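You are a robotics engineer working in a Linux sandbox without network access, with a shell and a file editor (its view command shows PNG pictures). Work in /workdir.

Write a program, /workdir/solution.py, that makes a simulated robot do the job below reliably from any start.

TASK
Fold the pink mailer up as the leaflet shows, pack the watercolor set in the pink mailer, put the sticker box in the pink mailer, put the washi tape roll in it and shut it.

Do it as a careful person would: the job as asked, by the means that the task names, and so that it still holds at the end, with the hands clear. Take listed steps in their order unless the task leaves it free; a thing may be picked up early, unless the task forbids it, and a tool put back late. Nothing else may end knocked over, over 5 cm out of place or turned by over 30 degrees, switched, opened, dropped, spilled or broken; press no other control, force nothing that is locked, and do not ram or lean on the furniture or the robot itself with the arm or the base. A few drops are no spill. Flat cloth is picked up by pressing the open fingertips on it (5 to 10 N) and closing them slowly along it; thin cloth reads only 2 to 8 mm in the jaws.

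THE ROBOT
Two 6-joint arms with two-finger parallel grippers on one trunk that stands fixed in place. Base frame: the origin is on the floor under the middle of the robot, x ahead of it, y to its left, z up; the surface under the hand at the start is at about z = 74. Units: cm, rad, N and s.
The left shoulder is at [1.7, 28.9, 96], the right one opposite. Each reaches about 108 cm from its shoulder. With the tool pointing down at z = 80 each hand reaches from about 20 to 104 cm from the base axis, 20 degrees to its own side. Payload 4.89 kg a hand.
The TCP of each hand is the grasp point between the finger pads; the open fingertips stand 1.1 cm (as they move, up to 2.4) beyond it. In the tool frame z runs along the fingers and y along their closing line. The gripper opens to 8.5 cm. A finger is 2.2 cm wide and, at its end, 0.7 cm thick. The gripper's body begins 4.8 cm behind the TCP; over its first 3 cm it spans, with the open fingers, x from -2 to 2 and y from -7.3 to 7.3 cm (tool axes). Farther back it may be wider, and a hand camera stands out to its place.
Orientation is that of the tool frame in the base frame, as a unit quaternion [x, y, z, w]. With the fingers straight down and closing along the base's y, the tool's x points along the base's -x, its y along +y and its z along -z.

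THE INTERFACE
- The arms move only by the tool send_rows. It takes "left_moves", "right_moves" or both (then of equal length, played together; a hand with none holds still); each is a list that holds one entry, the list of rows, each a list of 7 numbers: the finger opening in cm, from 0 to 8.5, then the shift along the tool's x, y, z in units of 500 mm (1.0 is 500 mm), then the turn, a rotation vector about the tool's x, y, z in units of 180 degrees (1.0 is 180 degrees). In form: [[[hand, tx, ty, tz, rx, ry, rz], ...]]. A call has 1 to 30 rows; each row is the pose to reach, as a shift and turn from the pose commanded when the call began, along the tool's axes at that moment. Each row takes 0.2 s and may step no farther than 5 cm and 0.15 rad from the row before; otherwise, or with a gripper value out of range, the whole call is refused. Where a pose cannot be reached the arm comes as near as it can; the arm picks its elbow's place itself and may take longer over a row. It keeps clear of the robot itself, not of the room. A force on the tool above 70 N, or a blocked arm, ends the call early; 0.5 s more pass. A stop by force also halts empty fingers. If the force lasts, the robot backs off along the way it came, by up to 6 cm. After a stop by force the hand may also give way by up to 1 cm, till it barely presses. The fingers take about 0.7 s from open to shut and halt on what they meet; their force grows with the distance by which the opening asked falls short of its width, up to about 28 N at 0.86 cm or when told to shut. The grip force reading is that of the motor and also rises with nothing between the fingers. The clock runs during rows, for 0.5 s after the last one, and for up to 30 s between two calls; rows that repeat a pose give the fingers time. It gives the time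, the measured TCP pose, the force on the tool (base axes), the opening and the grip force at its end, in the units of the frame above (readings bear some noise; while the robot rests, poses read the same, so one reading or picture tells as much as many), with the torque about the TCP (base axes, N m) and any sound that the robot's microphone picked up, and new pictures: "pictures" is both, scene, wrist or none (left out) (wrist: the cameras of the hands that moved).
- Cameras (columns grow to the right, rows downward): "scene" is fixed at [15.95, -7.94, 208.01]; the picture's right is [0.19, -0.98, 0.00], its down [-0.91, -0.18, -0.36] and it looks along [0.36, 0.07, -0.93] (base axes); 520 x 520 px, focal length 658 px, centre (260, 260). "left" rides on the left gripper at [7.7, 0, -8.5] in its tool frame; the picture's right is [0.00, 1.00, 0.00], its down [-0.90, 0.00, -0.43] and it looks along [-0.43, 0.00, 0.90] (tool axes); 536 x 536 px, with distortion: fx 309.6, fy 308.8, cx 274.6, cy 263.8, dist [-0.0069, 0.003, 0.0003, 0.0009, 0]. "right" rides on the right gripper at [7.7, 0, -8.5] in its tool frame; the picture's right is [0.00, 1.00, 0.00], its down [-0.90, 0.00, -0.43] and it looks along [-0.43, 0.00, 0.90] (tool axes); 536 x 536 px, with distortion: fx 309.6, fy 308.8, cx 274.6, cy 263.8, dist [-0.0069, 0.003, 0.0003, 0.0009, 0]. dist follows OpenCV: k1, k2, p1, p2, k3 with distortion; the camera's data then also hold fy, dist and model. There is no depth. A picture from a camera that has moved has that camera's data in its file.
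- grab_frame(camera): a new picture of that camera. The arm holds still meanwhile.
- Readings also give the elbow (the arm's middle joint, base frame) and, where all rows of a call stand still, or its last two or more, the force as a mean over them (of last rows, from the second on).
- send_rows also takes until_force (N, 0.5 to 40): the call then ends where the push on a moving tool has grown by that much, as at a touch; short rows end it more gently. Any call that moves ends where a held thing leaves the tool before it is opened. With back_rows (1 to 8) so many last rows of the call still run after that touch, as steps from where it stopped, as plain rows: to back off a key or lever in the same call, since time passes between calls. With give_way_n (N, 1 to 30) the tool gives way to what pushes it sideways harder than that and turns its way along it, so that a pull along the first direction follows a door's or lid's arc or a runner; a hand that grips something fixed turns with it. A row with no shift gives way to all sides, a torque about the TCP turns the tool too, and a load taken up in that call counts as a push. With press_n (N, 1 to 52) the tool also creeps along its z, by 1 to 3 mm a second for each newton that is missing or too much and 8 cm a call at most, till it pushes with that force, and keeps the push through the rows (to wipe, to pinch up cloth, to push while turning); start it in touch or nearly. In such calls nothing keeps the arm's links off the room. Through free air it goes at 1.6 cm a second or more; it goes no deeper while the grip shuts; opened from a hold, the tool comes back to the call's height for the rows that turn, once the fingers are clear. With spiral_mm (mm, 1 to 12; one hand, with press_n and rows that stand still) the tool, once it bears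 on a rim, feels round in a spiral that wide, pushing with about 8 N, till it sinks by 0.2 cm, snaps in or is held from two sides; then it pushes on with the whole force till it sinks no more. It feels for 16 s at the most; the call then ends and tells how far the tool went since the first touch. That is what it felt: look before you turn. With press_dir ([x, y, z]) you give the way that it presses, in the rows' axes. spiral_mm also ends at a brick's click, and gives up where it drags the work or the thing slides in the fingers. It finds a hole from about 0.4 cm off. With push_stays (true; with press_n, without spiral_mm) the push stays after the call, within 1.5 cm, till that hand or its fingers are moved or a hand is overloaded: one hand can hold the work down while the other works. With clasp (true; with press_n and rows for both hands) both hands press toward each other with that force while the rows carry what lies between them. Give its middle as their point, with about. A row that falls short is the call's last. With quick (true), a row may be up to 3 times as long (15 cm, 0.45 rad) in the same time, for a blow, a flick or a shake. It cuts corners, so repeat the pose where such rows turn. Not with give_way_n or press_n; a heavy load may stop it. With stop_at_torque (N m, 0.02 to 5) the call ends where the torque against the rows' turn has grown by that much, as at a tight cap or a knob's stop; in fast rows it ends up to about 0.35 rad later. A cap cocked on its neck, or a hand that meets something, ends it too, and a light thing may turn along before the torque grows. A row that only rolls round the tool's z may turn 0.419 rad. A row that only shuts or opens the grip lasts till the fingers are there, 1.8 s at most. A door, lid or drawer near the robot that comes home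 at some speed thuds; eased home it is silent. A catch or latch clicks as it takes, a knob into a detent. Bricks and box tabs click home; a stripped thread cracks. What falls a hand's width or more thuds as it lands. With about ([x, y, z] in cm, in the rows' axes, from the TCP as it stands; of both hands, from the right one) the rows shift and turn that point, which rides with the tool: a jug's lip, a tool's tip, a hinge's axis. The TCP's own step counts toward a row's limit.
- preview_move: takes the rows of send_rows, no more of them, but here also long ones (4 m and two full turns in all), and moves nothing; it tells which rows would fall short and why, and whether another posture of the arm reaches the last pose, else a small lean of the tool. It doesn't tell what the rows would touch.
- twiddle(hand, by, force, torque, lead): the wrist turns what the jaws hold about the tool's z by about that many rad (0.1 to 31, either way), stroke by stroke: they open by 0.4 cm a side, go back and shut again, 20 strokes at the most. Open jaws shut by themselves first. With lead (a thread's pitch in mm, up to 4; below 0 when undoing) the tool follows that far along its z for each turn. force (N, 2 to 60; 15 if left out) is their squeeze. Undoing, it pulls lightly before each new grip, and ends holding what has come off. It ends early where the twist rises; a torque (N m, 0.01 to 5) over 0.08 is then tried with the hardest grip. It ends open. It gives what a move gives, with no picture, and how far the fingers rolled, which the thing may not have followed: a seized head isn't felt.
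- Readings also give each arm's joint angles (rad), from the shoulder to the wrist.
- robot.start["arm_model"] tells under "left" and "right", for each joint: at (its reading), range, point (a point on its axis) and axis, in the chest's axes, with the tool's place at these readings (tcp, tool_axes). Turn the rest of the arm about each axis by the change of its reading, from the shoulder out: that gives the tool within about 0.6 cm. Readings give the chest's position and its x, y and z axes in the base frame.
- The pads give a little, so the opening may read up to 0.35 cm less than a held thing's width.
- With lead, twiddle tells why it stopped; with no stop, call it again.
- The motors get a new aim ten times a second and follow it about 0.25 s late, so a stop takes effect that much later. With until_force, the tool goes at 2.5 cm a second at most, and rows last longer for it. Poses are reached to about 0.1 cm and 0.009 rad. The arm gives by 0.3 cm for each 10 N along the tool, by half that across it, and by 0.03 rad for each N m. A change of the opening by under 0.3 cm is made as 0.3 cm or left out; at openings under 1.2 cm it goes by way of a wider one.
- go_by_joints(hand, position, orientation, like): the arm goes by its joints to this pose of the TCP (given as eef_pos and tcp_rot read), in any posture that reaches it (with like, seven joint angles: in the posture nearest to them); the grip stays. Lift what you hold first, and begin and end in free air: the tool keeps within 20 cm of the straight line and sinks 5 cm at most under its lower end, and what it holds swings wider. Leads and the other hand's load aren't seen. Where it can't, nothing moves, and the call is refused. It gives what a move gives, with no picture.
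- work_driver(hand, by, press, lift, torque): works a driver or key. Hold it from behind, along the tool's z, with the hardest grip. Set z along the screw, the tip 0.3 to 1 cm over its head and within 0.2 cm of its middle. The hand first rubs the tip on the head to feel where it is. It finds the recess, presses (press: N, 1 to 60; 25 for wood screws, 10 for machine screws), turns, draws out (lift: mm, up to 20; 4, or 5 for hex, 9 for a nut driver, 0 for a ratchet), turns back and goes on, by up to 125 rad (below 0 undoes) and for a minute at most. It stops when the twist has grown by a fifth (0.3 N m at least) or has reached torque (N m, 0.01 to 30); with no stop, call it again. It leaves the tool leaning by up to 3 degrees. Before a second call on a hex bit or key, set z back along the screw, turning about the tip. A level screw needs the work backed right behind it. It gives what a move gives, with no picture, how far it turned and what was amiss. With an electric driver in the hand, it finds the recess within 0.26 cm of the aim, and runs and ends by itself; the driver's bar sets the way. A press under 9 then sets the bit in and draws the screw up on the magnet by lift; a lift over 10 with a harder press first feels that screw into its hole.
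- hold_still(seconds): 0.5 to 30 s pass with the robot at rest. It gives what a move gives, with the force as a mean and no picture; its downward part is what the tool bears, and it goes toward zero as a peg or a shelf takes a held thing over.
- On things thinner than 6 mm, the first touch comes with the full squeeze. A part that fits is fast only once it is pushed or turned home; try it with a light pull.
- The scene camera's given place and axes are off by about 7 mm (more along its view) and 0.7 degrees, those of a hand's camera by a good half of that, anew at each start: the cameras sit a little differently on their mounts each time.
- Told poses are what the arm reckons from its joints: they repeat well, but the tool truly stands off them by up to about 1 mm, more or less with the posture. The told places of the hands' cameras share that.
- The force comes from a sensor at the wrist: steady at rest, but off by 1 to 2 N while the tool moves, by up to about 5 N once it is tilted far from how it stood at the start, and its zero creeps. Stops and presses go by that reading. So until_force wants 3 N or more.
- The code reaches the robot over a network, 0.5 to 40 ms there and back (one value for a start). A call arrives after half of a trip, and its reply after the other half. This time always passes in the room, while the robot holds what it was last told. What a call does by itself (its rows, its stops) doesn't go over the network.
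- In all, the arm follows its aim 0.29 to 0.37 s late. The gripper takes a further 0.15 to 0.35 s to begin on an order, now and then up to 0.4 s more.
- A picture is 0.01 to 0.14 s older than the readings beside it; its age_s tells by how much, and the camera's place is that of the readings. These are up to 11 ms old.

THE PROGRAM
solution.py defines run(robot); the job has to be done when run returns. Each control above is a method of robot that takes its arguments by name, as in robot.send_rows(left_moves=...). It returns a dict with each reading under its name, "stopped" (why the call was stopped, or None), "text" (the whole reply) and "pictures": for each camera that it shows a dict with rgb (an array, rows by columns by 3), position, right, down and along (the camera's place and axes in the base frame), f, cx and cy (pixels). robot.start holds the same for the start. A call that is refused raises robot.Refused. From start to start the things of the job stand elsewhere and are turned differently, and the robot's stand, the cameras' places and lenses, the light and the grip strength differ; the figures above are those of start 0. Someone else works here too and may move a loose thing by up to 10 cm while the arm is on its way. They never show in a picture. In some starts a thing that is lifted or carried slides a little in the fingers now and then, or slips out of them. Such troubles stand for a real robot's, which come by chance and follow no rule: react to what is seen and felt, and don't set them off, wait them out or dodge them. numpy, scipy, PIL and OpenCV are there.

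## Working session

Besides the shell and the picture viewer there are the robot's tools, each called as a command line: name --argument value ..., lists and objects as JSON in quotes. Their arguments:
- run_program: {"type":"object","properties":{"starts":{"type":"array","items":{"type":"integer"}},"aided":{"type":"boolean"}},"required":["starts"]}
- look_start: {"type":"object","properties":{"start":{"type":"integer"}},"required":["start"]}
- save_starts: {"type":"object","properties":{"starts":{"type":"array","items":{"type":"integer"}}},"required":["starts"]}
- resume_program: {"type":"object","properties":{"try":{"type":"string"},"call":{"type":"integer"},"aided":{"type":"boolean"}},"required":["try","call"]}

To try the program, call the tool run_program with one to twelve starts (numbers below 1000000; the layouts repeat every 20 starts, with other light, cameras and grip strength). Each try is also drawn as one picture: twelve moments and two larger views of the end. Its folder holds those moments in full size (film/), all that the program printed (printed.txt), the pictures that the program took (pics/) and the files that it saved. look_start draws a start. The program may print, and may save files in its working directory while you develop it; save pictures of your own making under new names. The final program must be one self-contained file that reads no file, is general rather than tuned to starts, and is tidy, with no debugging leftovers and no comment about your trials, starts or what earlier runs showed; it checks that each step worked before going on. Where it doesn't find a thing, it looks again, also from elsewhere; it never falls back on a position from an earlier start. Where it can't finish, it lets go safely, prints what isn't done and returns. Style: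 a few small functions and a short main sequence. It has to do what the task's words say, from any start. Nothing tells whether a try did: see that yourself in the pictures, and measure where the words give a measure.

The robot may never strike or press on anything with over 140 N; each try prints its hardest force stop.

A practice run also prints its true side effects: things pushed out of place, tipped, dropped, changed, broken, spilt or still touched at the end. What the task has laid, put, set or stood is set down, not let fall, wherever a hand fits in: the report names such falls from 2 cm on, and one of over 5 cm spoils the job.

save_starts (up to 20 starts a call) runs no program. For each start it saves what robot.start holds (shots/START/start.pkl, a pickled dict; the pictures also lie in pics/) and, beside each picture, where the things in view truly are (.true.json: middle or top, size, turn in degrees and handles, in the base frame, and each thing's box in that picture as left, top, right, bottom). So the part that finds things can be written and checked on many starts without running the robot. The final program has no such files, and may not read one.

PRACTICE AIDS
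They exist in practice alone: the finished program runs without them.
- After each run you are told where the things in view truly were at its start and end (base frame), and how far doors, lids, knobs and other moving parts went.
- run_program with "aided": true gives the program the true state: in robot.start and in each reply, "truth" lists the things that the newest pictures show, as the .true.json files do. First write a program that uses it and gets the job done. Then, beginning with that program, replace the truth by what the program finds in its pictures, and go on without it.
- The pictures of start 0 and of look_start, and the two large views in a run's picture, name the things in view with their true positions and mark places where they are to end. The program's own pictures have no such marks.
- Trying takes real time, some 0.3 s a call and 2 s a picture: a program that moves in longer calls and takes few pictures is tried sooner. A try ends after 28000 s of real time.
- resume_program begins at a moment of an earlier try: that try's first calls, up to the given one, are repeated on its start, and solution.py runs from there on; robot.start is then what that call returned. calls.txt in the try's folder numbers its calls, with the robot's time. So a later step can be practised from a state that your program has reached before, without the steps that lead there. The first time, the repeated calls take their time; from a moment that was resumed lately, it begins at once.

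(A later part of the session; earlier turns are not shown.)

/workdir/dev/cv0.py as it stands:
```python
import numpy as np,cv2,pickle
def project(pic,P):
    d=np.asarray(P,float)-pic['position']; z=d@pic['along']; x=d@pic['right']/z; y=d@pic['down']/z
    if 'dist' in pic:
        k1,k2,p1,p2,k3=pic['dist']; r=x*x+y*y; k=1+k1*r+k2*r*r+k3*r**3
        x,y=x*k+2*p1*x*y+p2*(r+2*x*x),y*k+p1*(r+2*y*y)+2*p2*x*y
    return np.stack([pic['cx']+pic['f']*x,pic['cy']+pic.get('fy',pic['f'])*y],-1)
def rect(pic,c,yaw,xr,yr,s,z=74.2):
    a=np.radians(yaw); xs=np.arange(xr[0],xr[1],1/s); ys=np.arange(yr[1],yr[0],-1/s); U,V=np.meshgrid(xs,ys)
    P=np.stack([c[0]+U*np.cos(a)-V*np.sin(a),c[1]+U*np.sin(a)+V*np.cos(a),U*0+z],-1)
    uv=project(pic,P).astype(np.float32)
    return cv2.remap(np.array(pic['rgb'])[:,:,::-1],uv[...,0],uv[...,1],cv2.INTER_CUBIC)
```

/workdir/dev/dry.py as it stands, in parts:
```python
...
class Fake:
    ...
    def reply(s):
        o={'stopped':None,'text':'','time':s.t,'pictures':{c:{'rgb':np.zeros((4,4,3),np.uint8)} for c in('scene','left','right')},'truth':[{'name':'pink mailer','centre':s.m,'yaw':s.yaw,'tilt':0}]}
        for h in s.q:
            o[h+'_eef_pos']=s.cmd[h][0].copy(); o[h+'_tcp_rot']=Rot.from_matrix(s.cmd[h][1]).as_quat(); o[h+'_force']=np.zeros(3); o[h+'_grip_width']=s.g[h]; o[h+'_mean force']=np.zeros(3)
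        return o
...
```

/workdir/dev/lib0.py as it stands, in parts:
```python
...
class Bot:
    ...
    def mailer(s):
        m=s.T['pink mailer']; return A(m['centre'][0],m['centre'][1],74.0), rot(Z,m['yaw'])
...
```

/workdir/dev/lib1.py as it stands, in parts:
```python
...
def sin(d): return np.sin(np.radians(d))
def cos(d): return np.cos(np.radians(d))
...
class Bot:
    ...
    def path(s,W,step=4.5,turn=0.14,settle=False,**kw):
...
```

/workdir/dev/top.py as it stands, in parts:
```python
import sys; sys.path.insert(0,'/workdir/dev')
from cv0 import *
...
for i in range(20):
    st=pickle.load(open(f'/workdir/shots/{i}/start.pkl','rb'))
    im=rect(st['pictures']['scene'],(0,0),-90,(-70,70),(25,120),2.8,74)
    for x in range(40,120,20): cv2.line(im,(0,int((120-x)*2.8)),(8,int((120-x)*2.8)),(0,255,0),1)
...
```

```bash
cd /workdir
cat > dev/stat.py <<'E'
import sys; sys.path.insert(0,'/workdir/dev')
from cv0 import *
import json,glob
import matplotlib; matplotlib.use('Agg'); import matplotlib.pyplot as plt
fig,ax=plt.subplots(1,2,figsize=(15,7))
def chroma(rgb):
    l=np.log(cv2.GaussianBlur(np.asarray(rgb,np.float32),(0,0),0.8)+8); return np.dstack([l[...,0]-l[...,1],l[...,2]-l[...,1],l[...,1]])
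col={'pink mailer':'m','watercolor set':'b','sticker box':'y','washi tape roll':'c','yellow painting t-shirt':'olive'}
rng=np.random.default_rng(0)
for i in range(20):
    st=pickle.load(open(f'/workdir/shots/{i}/start.pkl','rb')); out=[]
    for cam,pic in st['pictures'].items():
        c=chroma(pic['rgb']); f=glob.glob(f'/workdir/shots/{i}/pics/*{cam}.true.json')[0]
        w=c.reshape(-1,3); w=w[(w[:,0]-w[:,1]>0.2)&(w[:,1]<-0.1)&(w[:,2]>4.7)]
        Hh,a,b=np.histogram2d(w[:,0],w[:,1],bins=50,range=[[-.2,.8],[-1,0]]); k=np.unravel_index(cv2.GaussianBlur(Hh,(0,0),1).argmax(),Hh.shape)
        m=np.array([a[k[0]],b[k[1]]])+.01; sel=w[np.linalg.norm(w[:,:2]-m,axis=1)<0.05]; ref=np.median(sel,0); out.append('%s %.2f %.2f %d'%(cam[0],ref[0],ref[1],np.exp(ref[2])))
        d=c-ref; A_=ax[0 if cam=='scene' else 1]
        p=d.reshape(-1,3)[rng.integers(0,d.shape[0]*d.shape[1],1500)]; A_.plot(p[:,0],p[:,1],',',color='0.5')
        for t in json.load(open(f))['things']:
            if t['name'] in col:
                r=4 if t['name'][0] in 'py' else 1.7
                an=rng.uniform(0,6.3,40); P=np.array(t['centre'])+np.c_[r*np.cos(an),r*np.sin(an),an*0+(0 if r==4 else .8)]
                uv=np.round(project(pic,P)).astype(int); uv=uv[(uv>=0).all(1)&(uv<d.shape[0]).all(1)]
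                if len(uv)>20: p=d[uv[:,1],uv[:,0]]; A_.plot(p[:,0],p[:,1],'.',ms=2,color=col[t['name']])
    print(i,out)
for a in ax: a.set_xlim(-1.3,0.9); a.set_ylim(-0.9,1.3); a.grid()
plt.tight_layout(); plt.savefig('/workdir/v/m.png',dpi=90)
E
mv dev/stat.py dev/cstat.py; python3 dev/cstat.py
```

```text
Traceback (most recent call last):
  File "/workdir/dev/cstat.py", line 4, in <module>
    import matplotlib; matplotlib.use('Agg'); import matplotlib.pyplot as plt
    ^^^^^^^^^^^^^^^^^
ModuleNotFoundError: No module named 'matplotlib'
```

View /workdir/v/m.png

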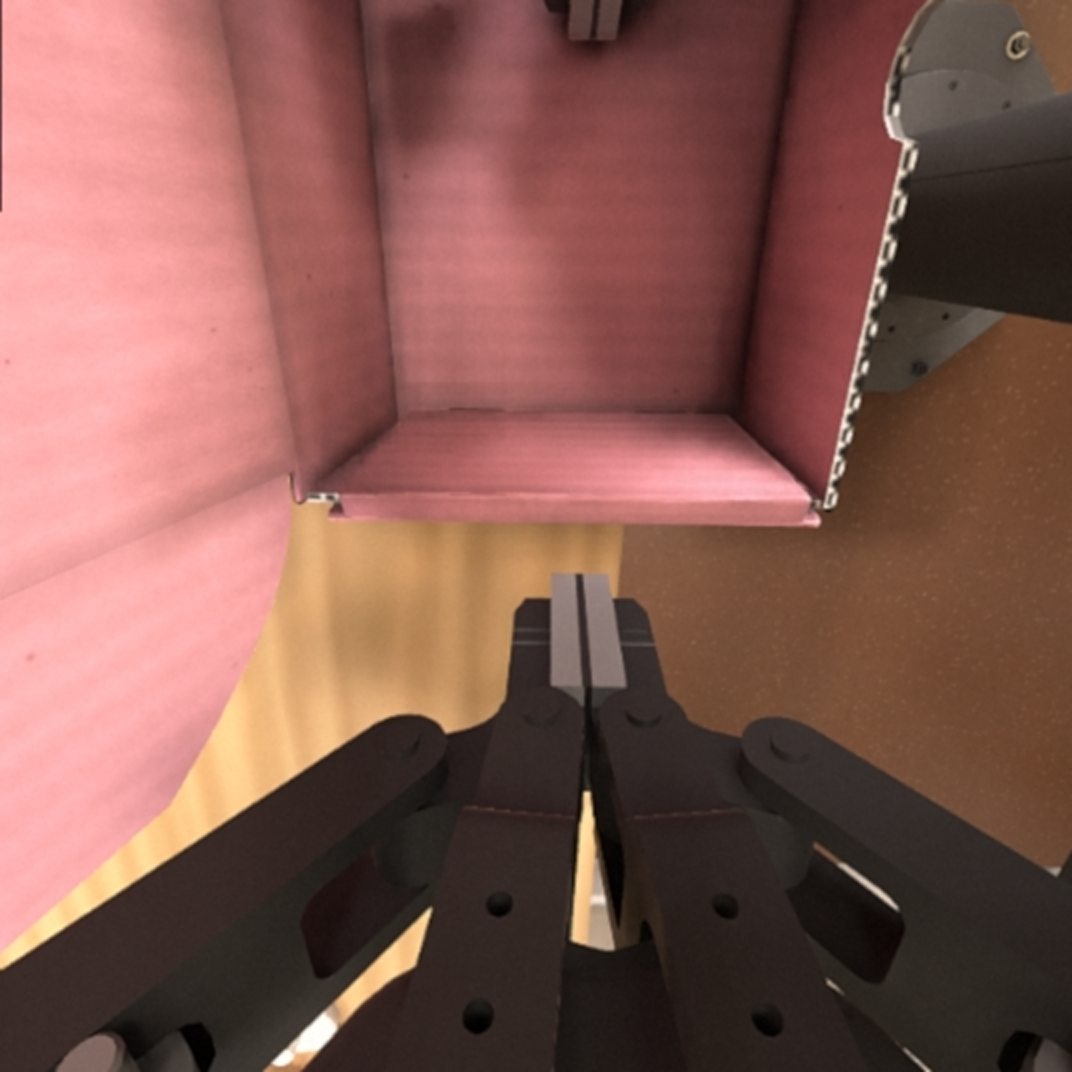

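```bash
cd /workdir; python3 - <<'E'
s=open('dev/cstat.py').read()
s=s.replace("import matplotlib; matplotlib.use('Agg'); import matplotlib.pyplot as plt\nfig,ax=plt.subplots(1,2,figsize=(15,7))",'''class Ax:
    def __init__(s):
        s.im=np.full((600,600,3),255,np.uint8)
        for v in np.arange(-1.2,1.3,0.2):
            x,y=s.p(v,v); c=(120,)*3 if abs(v)<.01 else (225,)*3; cv2.line(s.im,(x,0),(x,600),c); cv2.line(s.im,(0,y),(600,y),c)
    def p(s,u,v): return int((u+1.3)*270),int((1.3-v)*270)
    def plot(s,U,V,m,color,ms=0):
        c={'0.5':(128,128,128),'m':(255,0,255),'b':(255,0,0),'y':(0,200,255),'c':(200,200,0),'olive':(0,90,90)}[color]
        for u,v in zip(U,V): cv2.circle(s.im,s.p(u,v),ms//2,c,-1)
ax=[Ax(),Ax()]''')
s=s[:s.index('for a in ax')]+"cv2.imwrite('/workdir/v/m.png',np.hstack([a.im for a in ax]))\n"
open('dev/cstat.py','w').write(s)
E
python3 dev/cstat.py
```

```text
0 ['s 0.31 -0.42 140', 'r 0.34 -0.43 163', 'l 0.28 -0.40 145']
1 ['s 0.24 -0.40 138', 'r 0.27 -0.40 155', 'l 0.26 -0.41 129']
2 ['s 0.25 -0.33 170', 'r 0.28 -0.37 165', 'l 0.27 -0.33 161']
3 ['s 0.19 -0.29 165', 'r 0.29 -0.32 140', 'l 0.19 -0.27 120']
4 ['s 0.10 -0.24 132', 'r 0.26 -0.33 153', 'l 0.26 -0.35 159']
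5 ['s 0.23 -0.34 136', 'r 0.22 -0.33 124', 'l 0.25 -0.36 116']
6 ['s 0.27 -0.35 138', 'r 0.26 -0.35 157', 'l 0.24 -0.34 135']
7 ['s 0.26 -0.39 133', 'r 0.20 -0.32 154', 'l 0.24 -0.37 124']
8 ['s 0.29 -0.41 129', 'r 0.28 -0.40 142', 'l 0.25 -0.38 140']
9 ['s 0.25 -0.37 123', 'r 0.26 -0.36 125', 'l 0.17 -0.32 127']
10 ['s 0.22 -0.31 160', 'r 0.24 -0.33 160', 'l 0.27 -0.35 178']
11 ['s 0.20 -0.35 125', 'r 0.22 -0.35 119', 'l 0.22 -0.36 113']
12 ['s 0.17 -0.33 129', 'r 0.17 -0.33 157', 'l 0.21 -0.33 142']
13 ['s 0.13 -0.16 174', 'r 0.23 -0.31 159', 'l 0.21 -0.31 142']
14 ['s 0.28 -0.39 124', 'r 0.24 -0.37 123', 'l 0.29 -0.38 125']
15 ['s 0.31 -0.39 165', 'r 0.37 -0.43 153', 'l 0.30 -0.39 149']
16 ['s 0.29 -0.39 160', 'r 0.29 -0.41 163', 'l 0.33 -0.41 169']
17 ['s 0.26 -0.38 134', 'r 0.26 -0.38 132', 'l 0.24 -0.40 126']
18 ['s 0.24 -0.41 142', 'r 0.16 -0.33 140', 'l 0.22 -0.39 143']
19 ['s 0.13 -0.13 157', 'r 0.29 -0.37 128', 'l 0.25 -0.31 130']
```

View /workdir/v/m.png

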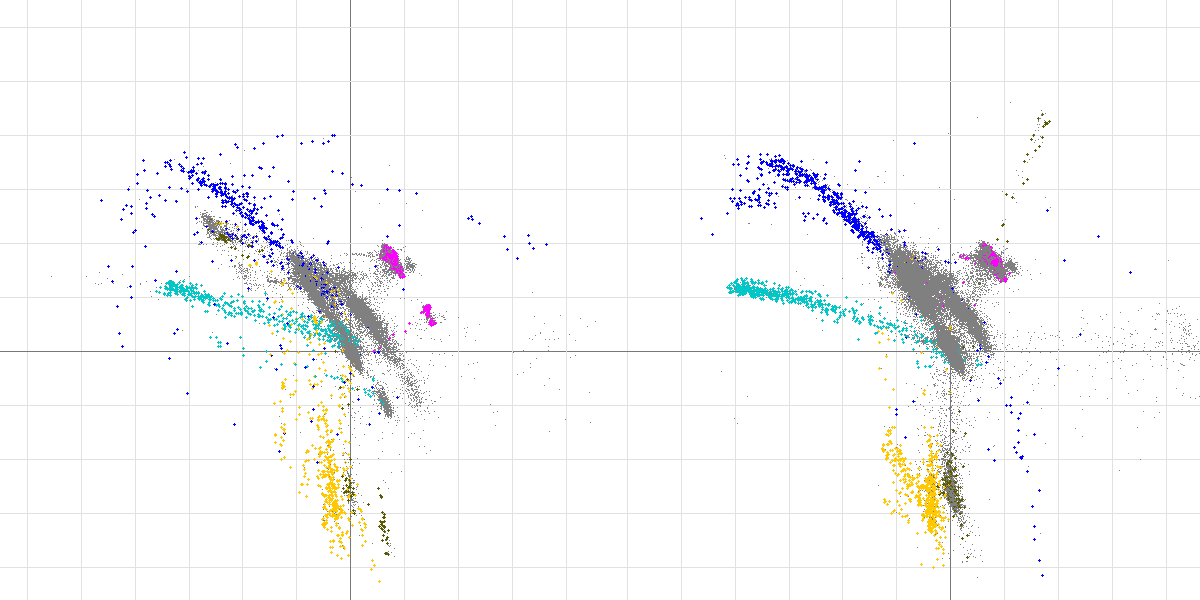

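```bash
mkdir -p /workdir/src; cd /workdir/src; cat > a_head.py <<'E'
"""Fold the pink mailer, pack it and shut it.

The flat blank is first slid to the table's front edge, where a finger gets under its panels.
Card springs back, so every crease is bent well past its final angle. The hand cameras are
calibrated on the blank's outline and then find the mailer and the goods anew at every step.

Lengths are in cm, angles in degrees. Moves are written in the frame of the thing worked on:
X to its right, Y to its back, Z up from the table. Side -1 is the left, +1 the right.
"""
import re

import cv2
import numpy as np
from scipy.optimize import least_squares
from scipy.spatial.transform import Rotation

TABLE = 74.0                      # height of the table top
FACING = -90.0                    # yaw of a thing whose back points away from the robot
LEFT, RIGHT = -1, 1
HAND = {LEFT: "left", RIGHT: "right"}
X, Y, Z = np.eye(3)


class Trouble(Exception):
    """A move or a look did not go as planned."""


# ---------------------------------------------------------------- geometry

def vec(*parts):
    return np.array(parts, float)


def unit(v):
    return v / np.linalg.norm(v, axis=-1, keepdims=True)


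def sin(angle):
    return np.sin(np.radians(angle))


def cos(angle):
    return np.cos(np.radians(angle))


def wrap(angle, period=360):
    return (angle + period / 2) % period - period / 2


def heading(angle):
    return vec(cos(angle), sin(angle), 0)


def turn(axis, angle):
    return Rotation.from_rotvec(unit(axis) * np.radians(angle)).as_matrix()


def placed(points, pose):
    """Points of a thing's own frame in the base frame."""
    origin = vec(pose["x"], pose["y"], TABLE + pose.get("z", 0))
    return points @ turn(Z, pose["yaw"]).T + origin


def pointing(along, camera):
    """Tool axes with the fingers along one direction and the camera toward another."""
    z = unit(along)
    x = unit(camera - z * (camera @ z))
    return np.c_[x, np.cross(z, x), z]


def leaning(toward, angle, camera):
    """Tool axes with the fingers down and the wrist leant over by an angle."""
    return pointing(-cos(angle) * Z - sin(angle) * toward, camera)


def standoff(axes, normal):
    """Where the middle of the shut fingertips is when their corner touches a face."""
    return normal * (1.1 * abs(axes[:, 0] @ normal) + 0.7 * abs(axes[:, 1] @ normal))


DOWN = pointing(-Z, -Y)


# ---------------------------------------------------------------- shapes

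def mirrored(half):
    return half + [(-x, y) for x, y in reversed(half)]


def cut_pattern():
    """The blank's panels: name -> (parent, way it lies from its crease, crease, outline)."""
    panels = {
        "base": (None, Y, 0, mirrored([(8.83, -5.65), (8.83, 5.65)])),
        "front": ("base", -Y, 5.65, mirrored([(8.5, -5.65), (8.5, -12.1), (1.1, -12.1), (0.6, -11.2)])),
        "back": ("base", Y, 5.65, mirrored([(8.5, 5.65), (8.5, 12.15)])),
        "lid": ("back", Y, 12.15, mirrored([(7.69, 12.15), (7.69, 23.13)])),
        "flap": ("lid", Y, 23.13, mirrored([(7.2, 23.13), (7.2, 26.65), (6.9, 27.8), (6.05, 28.65),
                                           (4.9, 28.95)])),
    }
    ear = [(8.5, 5.9), (13.1, 5.9), (13.5, 6.3), (13.5, 10.4), (11.1, 11.75), (8.5, 11.85)]
    sides = {
        "back ear": ("back", 8.5, ear),
        "front ear": ("front", 8.5, [(x, -y) for x, y in ear]),
        "outer": ("base", 8.83, [(8.83, -5.72), (15.33, -5.72), (15.33, 5.72), (8.83, 5.72)]),
        "top": ("outer", 15.33, [(15.33, -5.35), (16.0, -5.35), (16.0, 5.35), (15.33, 5.35)]),
        "inner": ("top", 16.0, [(16.0, -5.35), (22.3, -5.0), (22.3, 5.0), (16.0, 5.35)]),
        "wing": ("lid", 7.69, [(7.69, 12.35), (9, 12.6), (10, 13.2), (11, 14.1), (12, 15.3), (13.1, 17),
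                               (13.1, 20.3), (7.69, 22.4)]),
    }
    for side in HAND:
        for name, (parent, crease, outline) in sides.items():
            parent = (parent, side) if parent in sides else parent
            panels[name, side] = (parent, side * X, crease, [(side * x, y) for x, y in outline])
    return panels


PANELS = cut_pattern()


def mailer_faces(pose):
    """The mailer's panels in the base frame; the pose holds its place and its creases' angles."""
    frames, faces = {None: (np.eye(3), 0.15 * Z)}, []
    for name, (parent, way, crease, outline) in PANELS.items():
        axes, origin = frames[parent]
        bend = turn(np.cross(way, Z), pose.get(name, 0))
        axes, origin = frames[name] = axes @ bend, origin + axes @ (way - bend @ way) * crease
        faces.append(placed(np.pad(outline, ((0, 0), (0, 1))) @ axes.T + origin, pose))
    return faces


class Good:
    """A thing to pack: its colour, size, the hand that takes it and its place in the mailer."""

    def __init__(self, name, colour, size, side, place, lean=0):
        self.name, self.colour, self.size, self.side = name, colour, vec(*size), side
        self.place, self.lean = place, lean
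        self.round = size[0] == size[1]
        corners = [heading(a) for a in range(0, 360, 20)] if self.round else \
            [vec(1, 1, 0), vec(-1, 1, 0), vec(-1, -1, 0), vec(1, -1, 0)]
        self.foot = np.array(corners) * self.size / 2
        self.radius = np.linalg.norm(self.foot[0])

    def faces(self, pose):
        low = placed(self.foot, pose)
        high = low + self.size[2] * Z
        return [high] + [np.array([low[i - 1], low[i], high[i], high[i - 1]]) for i in range(len(low))]


WATERCOLOR = Good("watercolor set", "blue", (7.2, 5.0, 1.7), LEFT, (0, 2.8), lean=12)
STICKERS = Good("sticker box", "yellow", (6.0, 4.4, 1.6), RIGHT, (0.7, -2.5))
WASHI = Good("washi tape roll", "teal", (4.2, 4.2, 1.6), RIGHT, (-2.15, -2.4))
GOODS = (WATERCOLOR, STICKERS, WASHI)


E
cat > b_see.py <<'E'
# ---------------------------------------------------------------- pictures

def chroma(picture):
    """Log red/green, log blue/green and log green of every pixel."""
    logs = np.log(cv2.GaussianBlur(np.asarray(picture["rgb"], np.float32), (0, 0), 0.8) + 8)
    return np.dstack([logs[..., 0] - logs[..., 1], logs[..., 2] - logs[..., 1], logs[..., 1]])


def wood_colour(picture):
    """The table's chroma as this camera shows it; all colours are judged against it."""
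    pixels = chroma(picture).reshape(-1, 3)
    pixels = pixels[(pixels[:, 0] > 0) & (abs(pixels[:, 1] + 0.4) < 0.2) & (pixels[:, 2] > 4.6)]
    for spread in (0.1, 0.06):
        pixels = pixels[np.linalg.norm((pixels - np.median(pixels, axis=0))[:, :2], axis=1) < spread]
    return np.median(pixels, axis=0)


def sample(image, spots):
    """An image's values at pixel positions; zero outside it."""
    col, row = np.moveaxis(np.round(np.clip(spots, -1, len(image))).astype(int) + 1, -1, 0)
    return np.pad(image, 1)[row, col]


def grown(mask, radius):
    size = 2 * int(round(radius)) + 1
    return cv2.dilate(mask.astype(np.uint8), cv2.getStructuringElement(cv2.MORPH_ELLIPSE, (size, size))) > 0


class Camera:
    """What is learnt about one camera: its colour cast and how it sits off its told place."""

    def __init__(self, picture):
        self.wood = wood_colour(picture)
        self.error = np.zeros(6)              # shift in cm and turn in degrees, in its own axes


class View:
    """One picture, sorted into colours, with its geometry."""

    def __init__(self, camera, picture):
        self.camera, self.picture = camera, picture
        red, blue, self.light = np.moveaxis(chroma(picture) - camera.wood, -1, 0)
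        rgb = np.asarray(picture["rgb"])
        glare = (rgb[..., 0] > 245) & (rgb[..., 1] < 240) & (blue > 0.25)
        self.masks = masks = {
            "pink": glare | ((red + blue > 0.3) & (red > 0) & (abs(blue - 0.42) < 0.24) & (self.light > -1.7)),
            "blue": (blue - red > 0.8) & (blue > 0.38) & (self.light < -0.25),
            "yellow": blue < -0.22,
            "teal": (red < -0.33) & (blue > -0.05) & (blue < 0.05 - 0.5 * red),
            "wood": (abs(red + blue) < 0.1) & (abs(blue) < 0.15) & (self.light > -0.9),
            "ground": (abs(red + blue - 0.07) < 0.2) & (red > -0.1) & (abs(blue) < 0.22) & (self.light > -1.25),
        }
        masks["known"] = masks["ground"] | masks["pink"]

    def frame(self):
        axes = np.array([self.picture[key] for key in ("right", "down", "along")]).T
        shift, twist = self.camera.error[:3], np.radians(self.camera.error[3:])
        return axes @ Rotation.from_rotvec(twist).as_matrix(), self.picture["position"] + axes @ shift

    def project(self, points):
        axes, origin = self.frame()
        x, y, z = np.moveaxis((points - origin) @ axes, -1, 0)
        x, y = np.clip([x, y] / np.maximum(z, 1), -2, 2)
        pic, r = self.picture, x * x + y * y
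        k1, k2, p1, p2, k3 = pic.get("dist", np.zeros(5))
        k = 1 + k1 * r + k2 * r ** 2 + k3 * r ** 3
        x, y = x * k + 2 * p1 * x * y + p2 * (r + 2 * x * x), y * k + 2 * p2 * x * y + p1 * (r + 2 * y * y)
        return np.stack([pic["cx"] + pic["f"] * x, pic["cy"] + pic.get("fy", pic["f"]) * y], -1)

    def scale(self, points):
        """Pixels per cm at these points."""
        axes, origin = self.frame()
        return self.picture["f"] / np.maximum((points - origin) @ axes[:, 2], 1)

    def draw(self, faces):
        drawn = np.zeros(self.light.shape, np.uint8)
        for face in faces:
            cv2.fillPoly(drawn, [np.round(self.project(face) * 16).astype(np.int32)], 1, shift=4)
        return drawn > 0

    def map(self, mask, height=0.0):
        """A mask of this view laid on the table's map."""
        return sample(mask, self.project(MAP + height * Z))


CELL = 0.5                        # the table's map: base-frame points, rows along x
MAP = np.stack(np.meshgrid(np.arange(10, 115, CELL), np.arange(-70, 70, CELL), TABLE, indexing="ij"), -1)[:, :, 0]


def mapped(faces):
    """The map cells under some faces."""
    drawn = np.zeros(MAP.shape[:2], np.uint8)
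    for face in faces:
        cv2.fillPoly(drawn, [np.round((face - MAP[0, 0])[:, 1::-1] / CELL).astype(np.int32)], 1)
    return drawn > 0


def edge_weights(faces):
    """Matrices that make points all along the faces' edges, and the edges' directions, of the corners."""
    corners = np.eye(sum(map(len, faces)))
    points, directions, first = [], [], 0
    for face in faces:
        for i in range(len(face)):
            a, b = corners[first + i], corners[first + (i + 1) % len(face)]
            length = np.linalg.norm(face[i] - face[(i + 1) % len(face)])
            count = int(length / 0.4) + 1
            points += [a + (b - a) * (k + 0.5) / count for k in range(count)]
            directions += [(b - a) / length] * count
        first += len(face)
    return np.array(points), np.array(directions)


def match_outline(view, colour, faces, points, directions, reach):
    """Pair the points on the faces' outline with the nearest border of a colour, across the outline."""
    spots = view.project(points)
    normals = unit(view.project(points + 0.1 * directions) - spots + 1e-9)[:, ::-1] * (1, -1)
    drawn = view.draw(faces)
    ahead, behind = sample(drawn, spots + 2 * normals), sample(drawn, spots - 2 * normals)
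    normals[ahead] *= -1
    scale = view.scale(points)
    steps = np.arange(-60, 61)
    line = spots[:, None] + steps[:, None] * normals[:, None]
    inside, known = sample(view.masks[colour], line), sample(view.masks["known"], line)
    border = inside & np.roll(inside, 2, 1) & ~np.roll(inside, -1, 1) & np.roll(known & ~inside, -6, 1)
    distance = np.where(border, abs(steps + 0.5), np.inf)
    found = np.flatnonzero((ahead != behind) & (distance.min(1) < np.minimum(reach * scale, 50)))
    return found, line[found, distance[found].argmin(1)] + normals[found] / 2, normals[found], scale[found]


def fit(views, colour, shape, pose, free=(), calibrate=False):
    """Fit a shape's outline to a colour; gives the pose and the length of outline that agrees."""
    pose, keys = dict(pose), ["x", "y", "yaw", *free]
    cameras = list({view.camera: None for view in views}) if calibrate else []
    on_edges, along_edges = edge_weights(shape(pose))
    guess = np.r_[[pose.get(key, 0) for key in keys], 0]
    doubt = np.r_[5, 5, [20] * (len(keys) - 2), 0.7, [0.5] * 6 * len(cameras)]
    values = np.concatenate([guess] + [camera.error for camera in cameras])
    guess = np.r_[guess, np.zeros(6 * len(cameras))]

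    def gaps(values):
        pose.update(zip(keys, values))
        for camera, error in zip(cameras, values[len(keys) + 1:].reshape(-1, 6)):
            camera.error = error
        points, bleed = on_edges @ np.vstack(shape(pose)), values[len(keys)]
        return np.concatenate([(np.sum((view.project(points[found]) - spots) * normals, 1) + bleed) / scale
                               for view, (found, spots, normals, scale) in zip(views, matches)])

    for reach in (3.0, 2.0, 1.0, 0.6, 0.4):
        faces = shape(pose)
        corners = np.vstack(faces)
        matches = [match_outline(view, colour, faces, on_edges @ corners, along_edges @ corners, reach)
                   for view in views]
        values = least_squares(lambda v: np.r_[gaps(v), 0.15 * (v - guess) / doubt], values,
                               loss="soft_l1", f_scale=reach / 6, x_scale=doubt, max_nfev=8).x
        agreeing = 0.4 * np.sum(abs(gaps(values)) < 0.2)
    return pose, agreeing


def mismatch(view, pose):
    """The area in which the mailer shows where its model does not, or the ground where it does."""
    drawn = view.draw(mailer_faces(pose))
    scale = view.scale(placed(np.zeros(3), pose))
    near = view.draw([placed(vec([-24, -14, 0], [24, -14, 0], [24, 30, 0], [-24, 30, 0]), pose)])
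    wrong = (view.masks["pink"] & near & ~grown(drawn, 0.3 * scale)) | \
        (view.masks["ground"] & ~grown(~drawn, 0.3 * scale))
    return np.sum(grown(~grown(~wrong, 1), 1)) / scale ** 2


def search_mailer(views, pose):
    """The mailer's rough place anywhere on the table, given how it is folded."""
    votes = sum(view.map(view.masks["pink"]) * 1.0 - view.map(view.masks["ground"]) for view in views)
    votes = np.pad(np.clip(votes, -1, 1).astype(np.float32), 64)
    best, found = -np.inf, None
    for yaw in range(-180, 180, 5):
        trial = dict(pose, x=MAP[64, 64, 0], y=MAP[64, 64, 1], yaw=yaw)
        body = mapped(mailer_faces(trial))[:129, :129]
        pattern = (1.5 * body - 0.5 * grown(body, 5)).astype(np.float32)
        scores = cv2.matchTemplate(votes, pattern, cv2.TM_CCORR)
        if scores.max() > best:
            x, y, _ = MAP[np.unravel_index(scores.argmax(), scores.shape)]
            best, found = scores.max(), dict(pose, x=x, y=y, yaw=yaw)
    return found


def search_good(views, good, edge):
    """The rough place of the patch on the table that is most like a good, or None."""
    best, found = 0.45, None
    for view in views:
        patch = ~grown(~grown(view.map(view.masks[good.colour], good.size[2]), 2), 2)
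        for outline in cv2.findContours(patch.astype(np.uint8), cv2.RETR_EXTERNAL, cv2.CHAIN_APPROX_NONE)[0]:
            (col, row), sides, angle = cv2.minAreaRect(outline)
            x, y = MAP[0, 0, :2] + CELL * vec(row, col)
            misfit = np.abs(np.log(CELL * (np.sort(sides)[::-1] + 1) / good.size[:2])).sum()
            if misfit < best and x > edge:
                best, found = misfit, dict(x=x, y=y, yaw=-angle + (90 if sides[0] > sides[1] else 0))
    return found


def table_edge(views, middle):
    """The x of the table's front edge: the sharpest step from dark floor to light wood."""
    xs = np.arange(25, 70, 0.05)
    strip = np.stack(np.meshgrid(xs, middle + np.arange(-30, 30, 0.5), TABLE), -1)[:, :, 0]
    rise = np.zeros(len(xs))
    for view in views:
        spots = view.project(strip)
        light, ground = sample(view.light, spots), sample(view.masks["ground"], spots)
        step = (np.roll(light, -4, 1) - np.roll(light, 4, 1)) * np.roll(ground, -8, 1) * np.roll(ground, 8, 1)
        rise += step.sum(0) * (xs < view.frame()[1][0])
    if rise.max() < 10:
        raise Trouble("the table's edge is not in view")
    peak = (abs(xs - xs[rise.argmax()]) < 0.5) & (rise > rise.max() / 2)
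    return np.average(xs[peak], weights=rise[peak])


E
cat > /workdir/dev/t2.py <<'E'
import pickle,json,glob,time
exec(open('/workdir/src/a_head.py').read()+open('/workdir/src/b_see.py').read())
for i in range(20):
    st=pickle.load(open(f'/workdir/shots/{i}/start.pkl','rb')); T={}
    for f in glob.glob(f'/workdir/shots/{i}/pics/*.true.json'):
        for t in json.load(open(f))['things']: T[t['name']]=t
    t0=time.time(); views=[View(Camera(p),p) for p in st['pictures'].values()]
    p=search_mailer(views,{}); m=T['pink mailer']; e=lambda p,m,per=360:'%5.1f %5.1f %4.0f'%(p['x']-m['centre'][0],p['y']-m['centre'][1],wrap(p['yaw']-m['yaw'],per)) if p else '      none     '
    q,ag=fit(views,'pink',mailer_faces,p,calibrate=True)
    try: ed=table_edge(views,q['y'])
    except Trouble: ed=0
    print(i,e(p,m),'|',e(q,m),int(ag),'edge %.1f'%ed,*['| '+e(search_good(views,g,35),T[g.name],1 if g.round else 180) for g in GOODS],'%.1fs'%(time.time()-t0))
E
python3 /workdir/dev/t2.py
```

```text
0  -0.8   0.3   -2 |  -0.4   0.3    0 330 edge 39.4 |  -0.7   0.1   -1 |  -0.5   1.9   89 |  -0.6   0.6    0 1.4s
1   0.1   0.0    0 |  -0.1  -0.2    0 312 edge 49.6 |  -0.3  -0.5   -0 |  -0.1   0.1    8 |   0.0   0.2    0 1.3s
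2   0.0  -0.2    0 |   0.0  -0.2   -0 369 edge 0.0 |  -0.2  -0.4   -0 |  -0.7   2.1  -34 |  -0.1   0.1    0 1.5s
3  -0.3   0.4   -1 |   0.0   0.3   -0 294 edge 0.0 |   0.0  -0.2   -3 |   0.1   0.4   -4 |  -0.1   0.4    0 1.5s
4  -0.5   0.8   -2 |   0.1   0.6   -0 322 edge 0.0 |  -0.1   0.4    0 |   1.2   0.4  -23 |  -0.1   0.6    0 1.3s
5  -0.4  -0.4    1 |  -0.7   0.0   -0 317 edge 0.0 |  -0.6   0.1   -1 |  -0.9   0.2   -0 |  -1.1   0.1    0 1.4s
6  -0.2  -0.2    1 |   0.1   0.5    0 300 edge 39.8 |  -0.2   0.3    1 |  -0.3   0.9    0 |   0.2   0.9    0 1.3s
7   0.7   0.4   -1 |   0.1   0.2   -0 319 edge 44.7 |   0.3  -0.2    1 |  -0.1   0.3   -0 |  -0.4   0.5    0 1.3s
8   0.1  -0.2   -1 |   0.8   0.1    0 327 edge 55.3 |   0.6   0.0   -1 |   0.6   0.4   -0 |   0.7   0.2    0 1.3s
9   0.6   0.2    0 |  -0.2  -0.4    0 377 edge 49.3 |  -0.4  -1.1    1 |  -0.1  -0.2   -1 |   0.0  -0.2    0 1.3s
10  -0.2   0.0    1 |   0.1  -0.2   -1 354 edge 49.7 |   0.1  -0.5   -0 |  -0.8  -1.4   39 |  -0.3   0.1    0 1.3s
11  -0.5   0.4   -2 |  -0.1   0.0    0 325 edge 44.4 |  -0.2  -0.4    5 |  19.0 -16.3   53 |  -0.2   0.1    0 1.5s
12   0.5  -0.5    0 |  -0.6   0.0    0 314 edge 49.0 |  -1.2  -0.3    2 |  -0.7   0.1   -0 |  -0.4   0.1    0 1.5s
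13   0.1  -0.3   -2 |   0.2   0.2    0 258 edge 49.6 |  -0.1   0.5   -4 |   0.1  -0.9  -81 |  -0.0   0.1   -0 1.2s
14   0.4  -1.1   -1 |  -0.3  -0.2   -0 280 edge 0.0 |  -0.3  -0.4    1 |  -0.5  -0.1    3 |  -0.5   0.3    0 1.2s
15  -0.7  -0.2   -1 |   0.1  -0.2   -0 326 edge 39.9 |   0.0  -0.6    1 |  -0.2   0.1   -4 |  -0.1  -0.1    0 1.3s
16   0.5  -0.2   -2 |   0.4   0.4    0 360 edge 45.0 |   0.5   0.4    0 |   0.2   0.9    6 |   0.0   0.7    0 1.2s
17  -0.5   0.2    0 |  -0.2   0.2    0 282 edge 0.0 |  -0.5  -0.2    1 |   0.1   0.0   -4 |  -0.5   0.4    0 1.3s
18  -0.2  -0.3    1 |  -0.2  -0.0   -0 351 edge 0.0 |  -0.3  -0.1   -1 |  -0.4   0.1    0 |  -0.3   0.2    0 1.4s
19  -0.4  -0.2   -2 |   0.2   0.3   -0 316 edge 39.8 |   0.0  -0.2    2 |   0.3   0.5   -3 |   0.0   0.8    0 1.5s
```

```bash
cd /workdir; ls -la . src dev | head -120
```

```text
.:
total 60
drwxr-xr-x  9 agent agent  4096 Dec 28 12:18 .
drwxr-xr-x 22 root  root   4096 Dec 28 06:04 ..
drwxr-xr-x  2 agent agent  4096 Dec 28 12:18 dev
drwxr-xr-x  2 agent agent  4096 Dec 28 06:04 pics
drwxr-xr-x 36 agent agent  4096 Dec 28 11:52 runs
drwxr-xr-x 22 agent agent  4096 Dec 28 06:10 shots
-rw-r--r--  1 agent agent 12772 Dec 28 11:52 solution.py
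drwxr-xr-x  2 agent agent  4096 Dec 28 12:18 src
drwxr-xr-x  3 agent agent  4096 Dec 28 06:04 start0
drwxr-xr-x  2 agent agent  4096 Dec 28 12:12 v

dev:
total 100
drwxr-xr-x 2 agent agent 4096 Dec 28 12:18 .
drwxr-xr-x 9 agent agent 4096 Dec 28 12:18 ..
-rw-r--r-- 1 agent agent 2255 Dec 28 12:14 cstat.py
-rw-r--r-- 1 agent agent  748 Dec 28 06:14 cv0.py
-rw-r--r-- 1 agent agent 3028 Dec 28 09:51 dry.py
-rw-r--r-- 1 agent agent  957 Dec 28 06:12 e1.py
-rw-r--r-- 1 agent agent 2000 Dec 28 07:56 e2.py
-rw-r--r-- 1 agent agent 1198 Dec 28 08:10 e3.py
-rw-r--r-- 1 agent agent  849 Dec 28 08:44 e4.py
-rw-r--r-- 1 agent agent 1067 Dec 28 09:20 e5.py
-rw-r--r-- 1 agent agent  578 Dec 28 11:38 e6.py
-rw-r--r-- 1 agent agent  966 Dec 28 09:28 fitbody.py
-rw-r--r-- 1 agent agent 2734 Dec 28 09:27 kin.py
-rw-r--r-- 1 agent agent 4068 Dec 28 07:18 lib0.py
-rw-r--r-- 1 agent agent 5083 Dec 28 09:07 lib1.py
-rwxr-xr-x 1 agent agent   55 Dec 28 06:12 mk
-rwxr-xr-x 1 agent agent  447 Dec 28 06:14 mont.py
-rw-r--r-- 1 agent agent  781 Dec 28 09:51 s0.py
-rw-r--r-- 1 agent agent 4612 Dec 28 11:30 s1.py
-rw-r--r-- 1 agent agent 3077 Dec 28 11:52 s2.py
-rw-r--r-- 1 agent agent  549 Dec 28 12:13 t1.py
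-rw-r--r-- 1 agent agent  878 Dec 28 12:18 t2.py
-rw-r--r-- 1 agent agent  604 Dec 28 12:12 top.py

src:
total 28
drwxr-xr-x 2 agent agent  4096 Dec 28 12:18 .
drwxr-xr-x 9 agent agent  4096 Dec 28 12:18 ..
-rw-r--r-- 1 agent agent  5704 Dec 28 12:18 a_head.py
-rw-r--r-- 1 agent agent 10476 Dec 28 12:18 b_see.py
```

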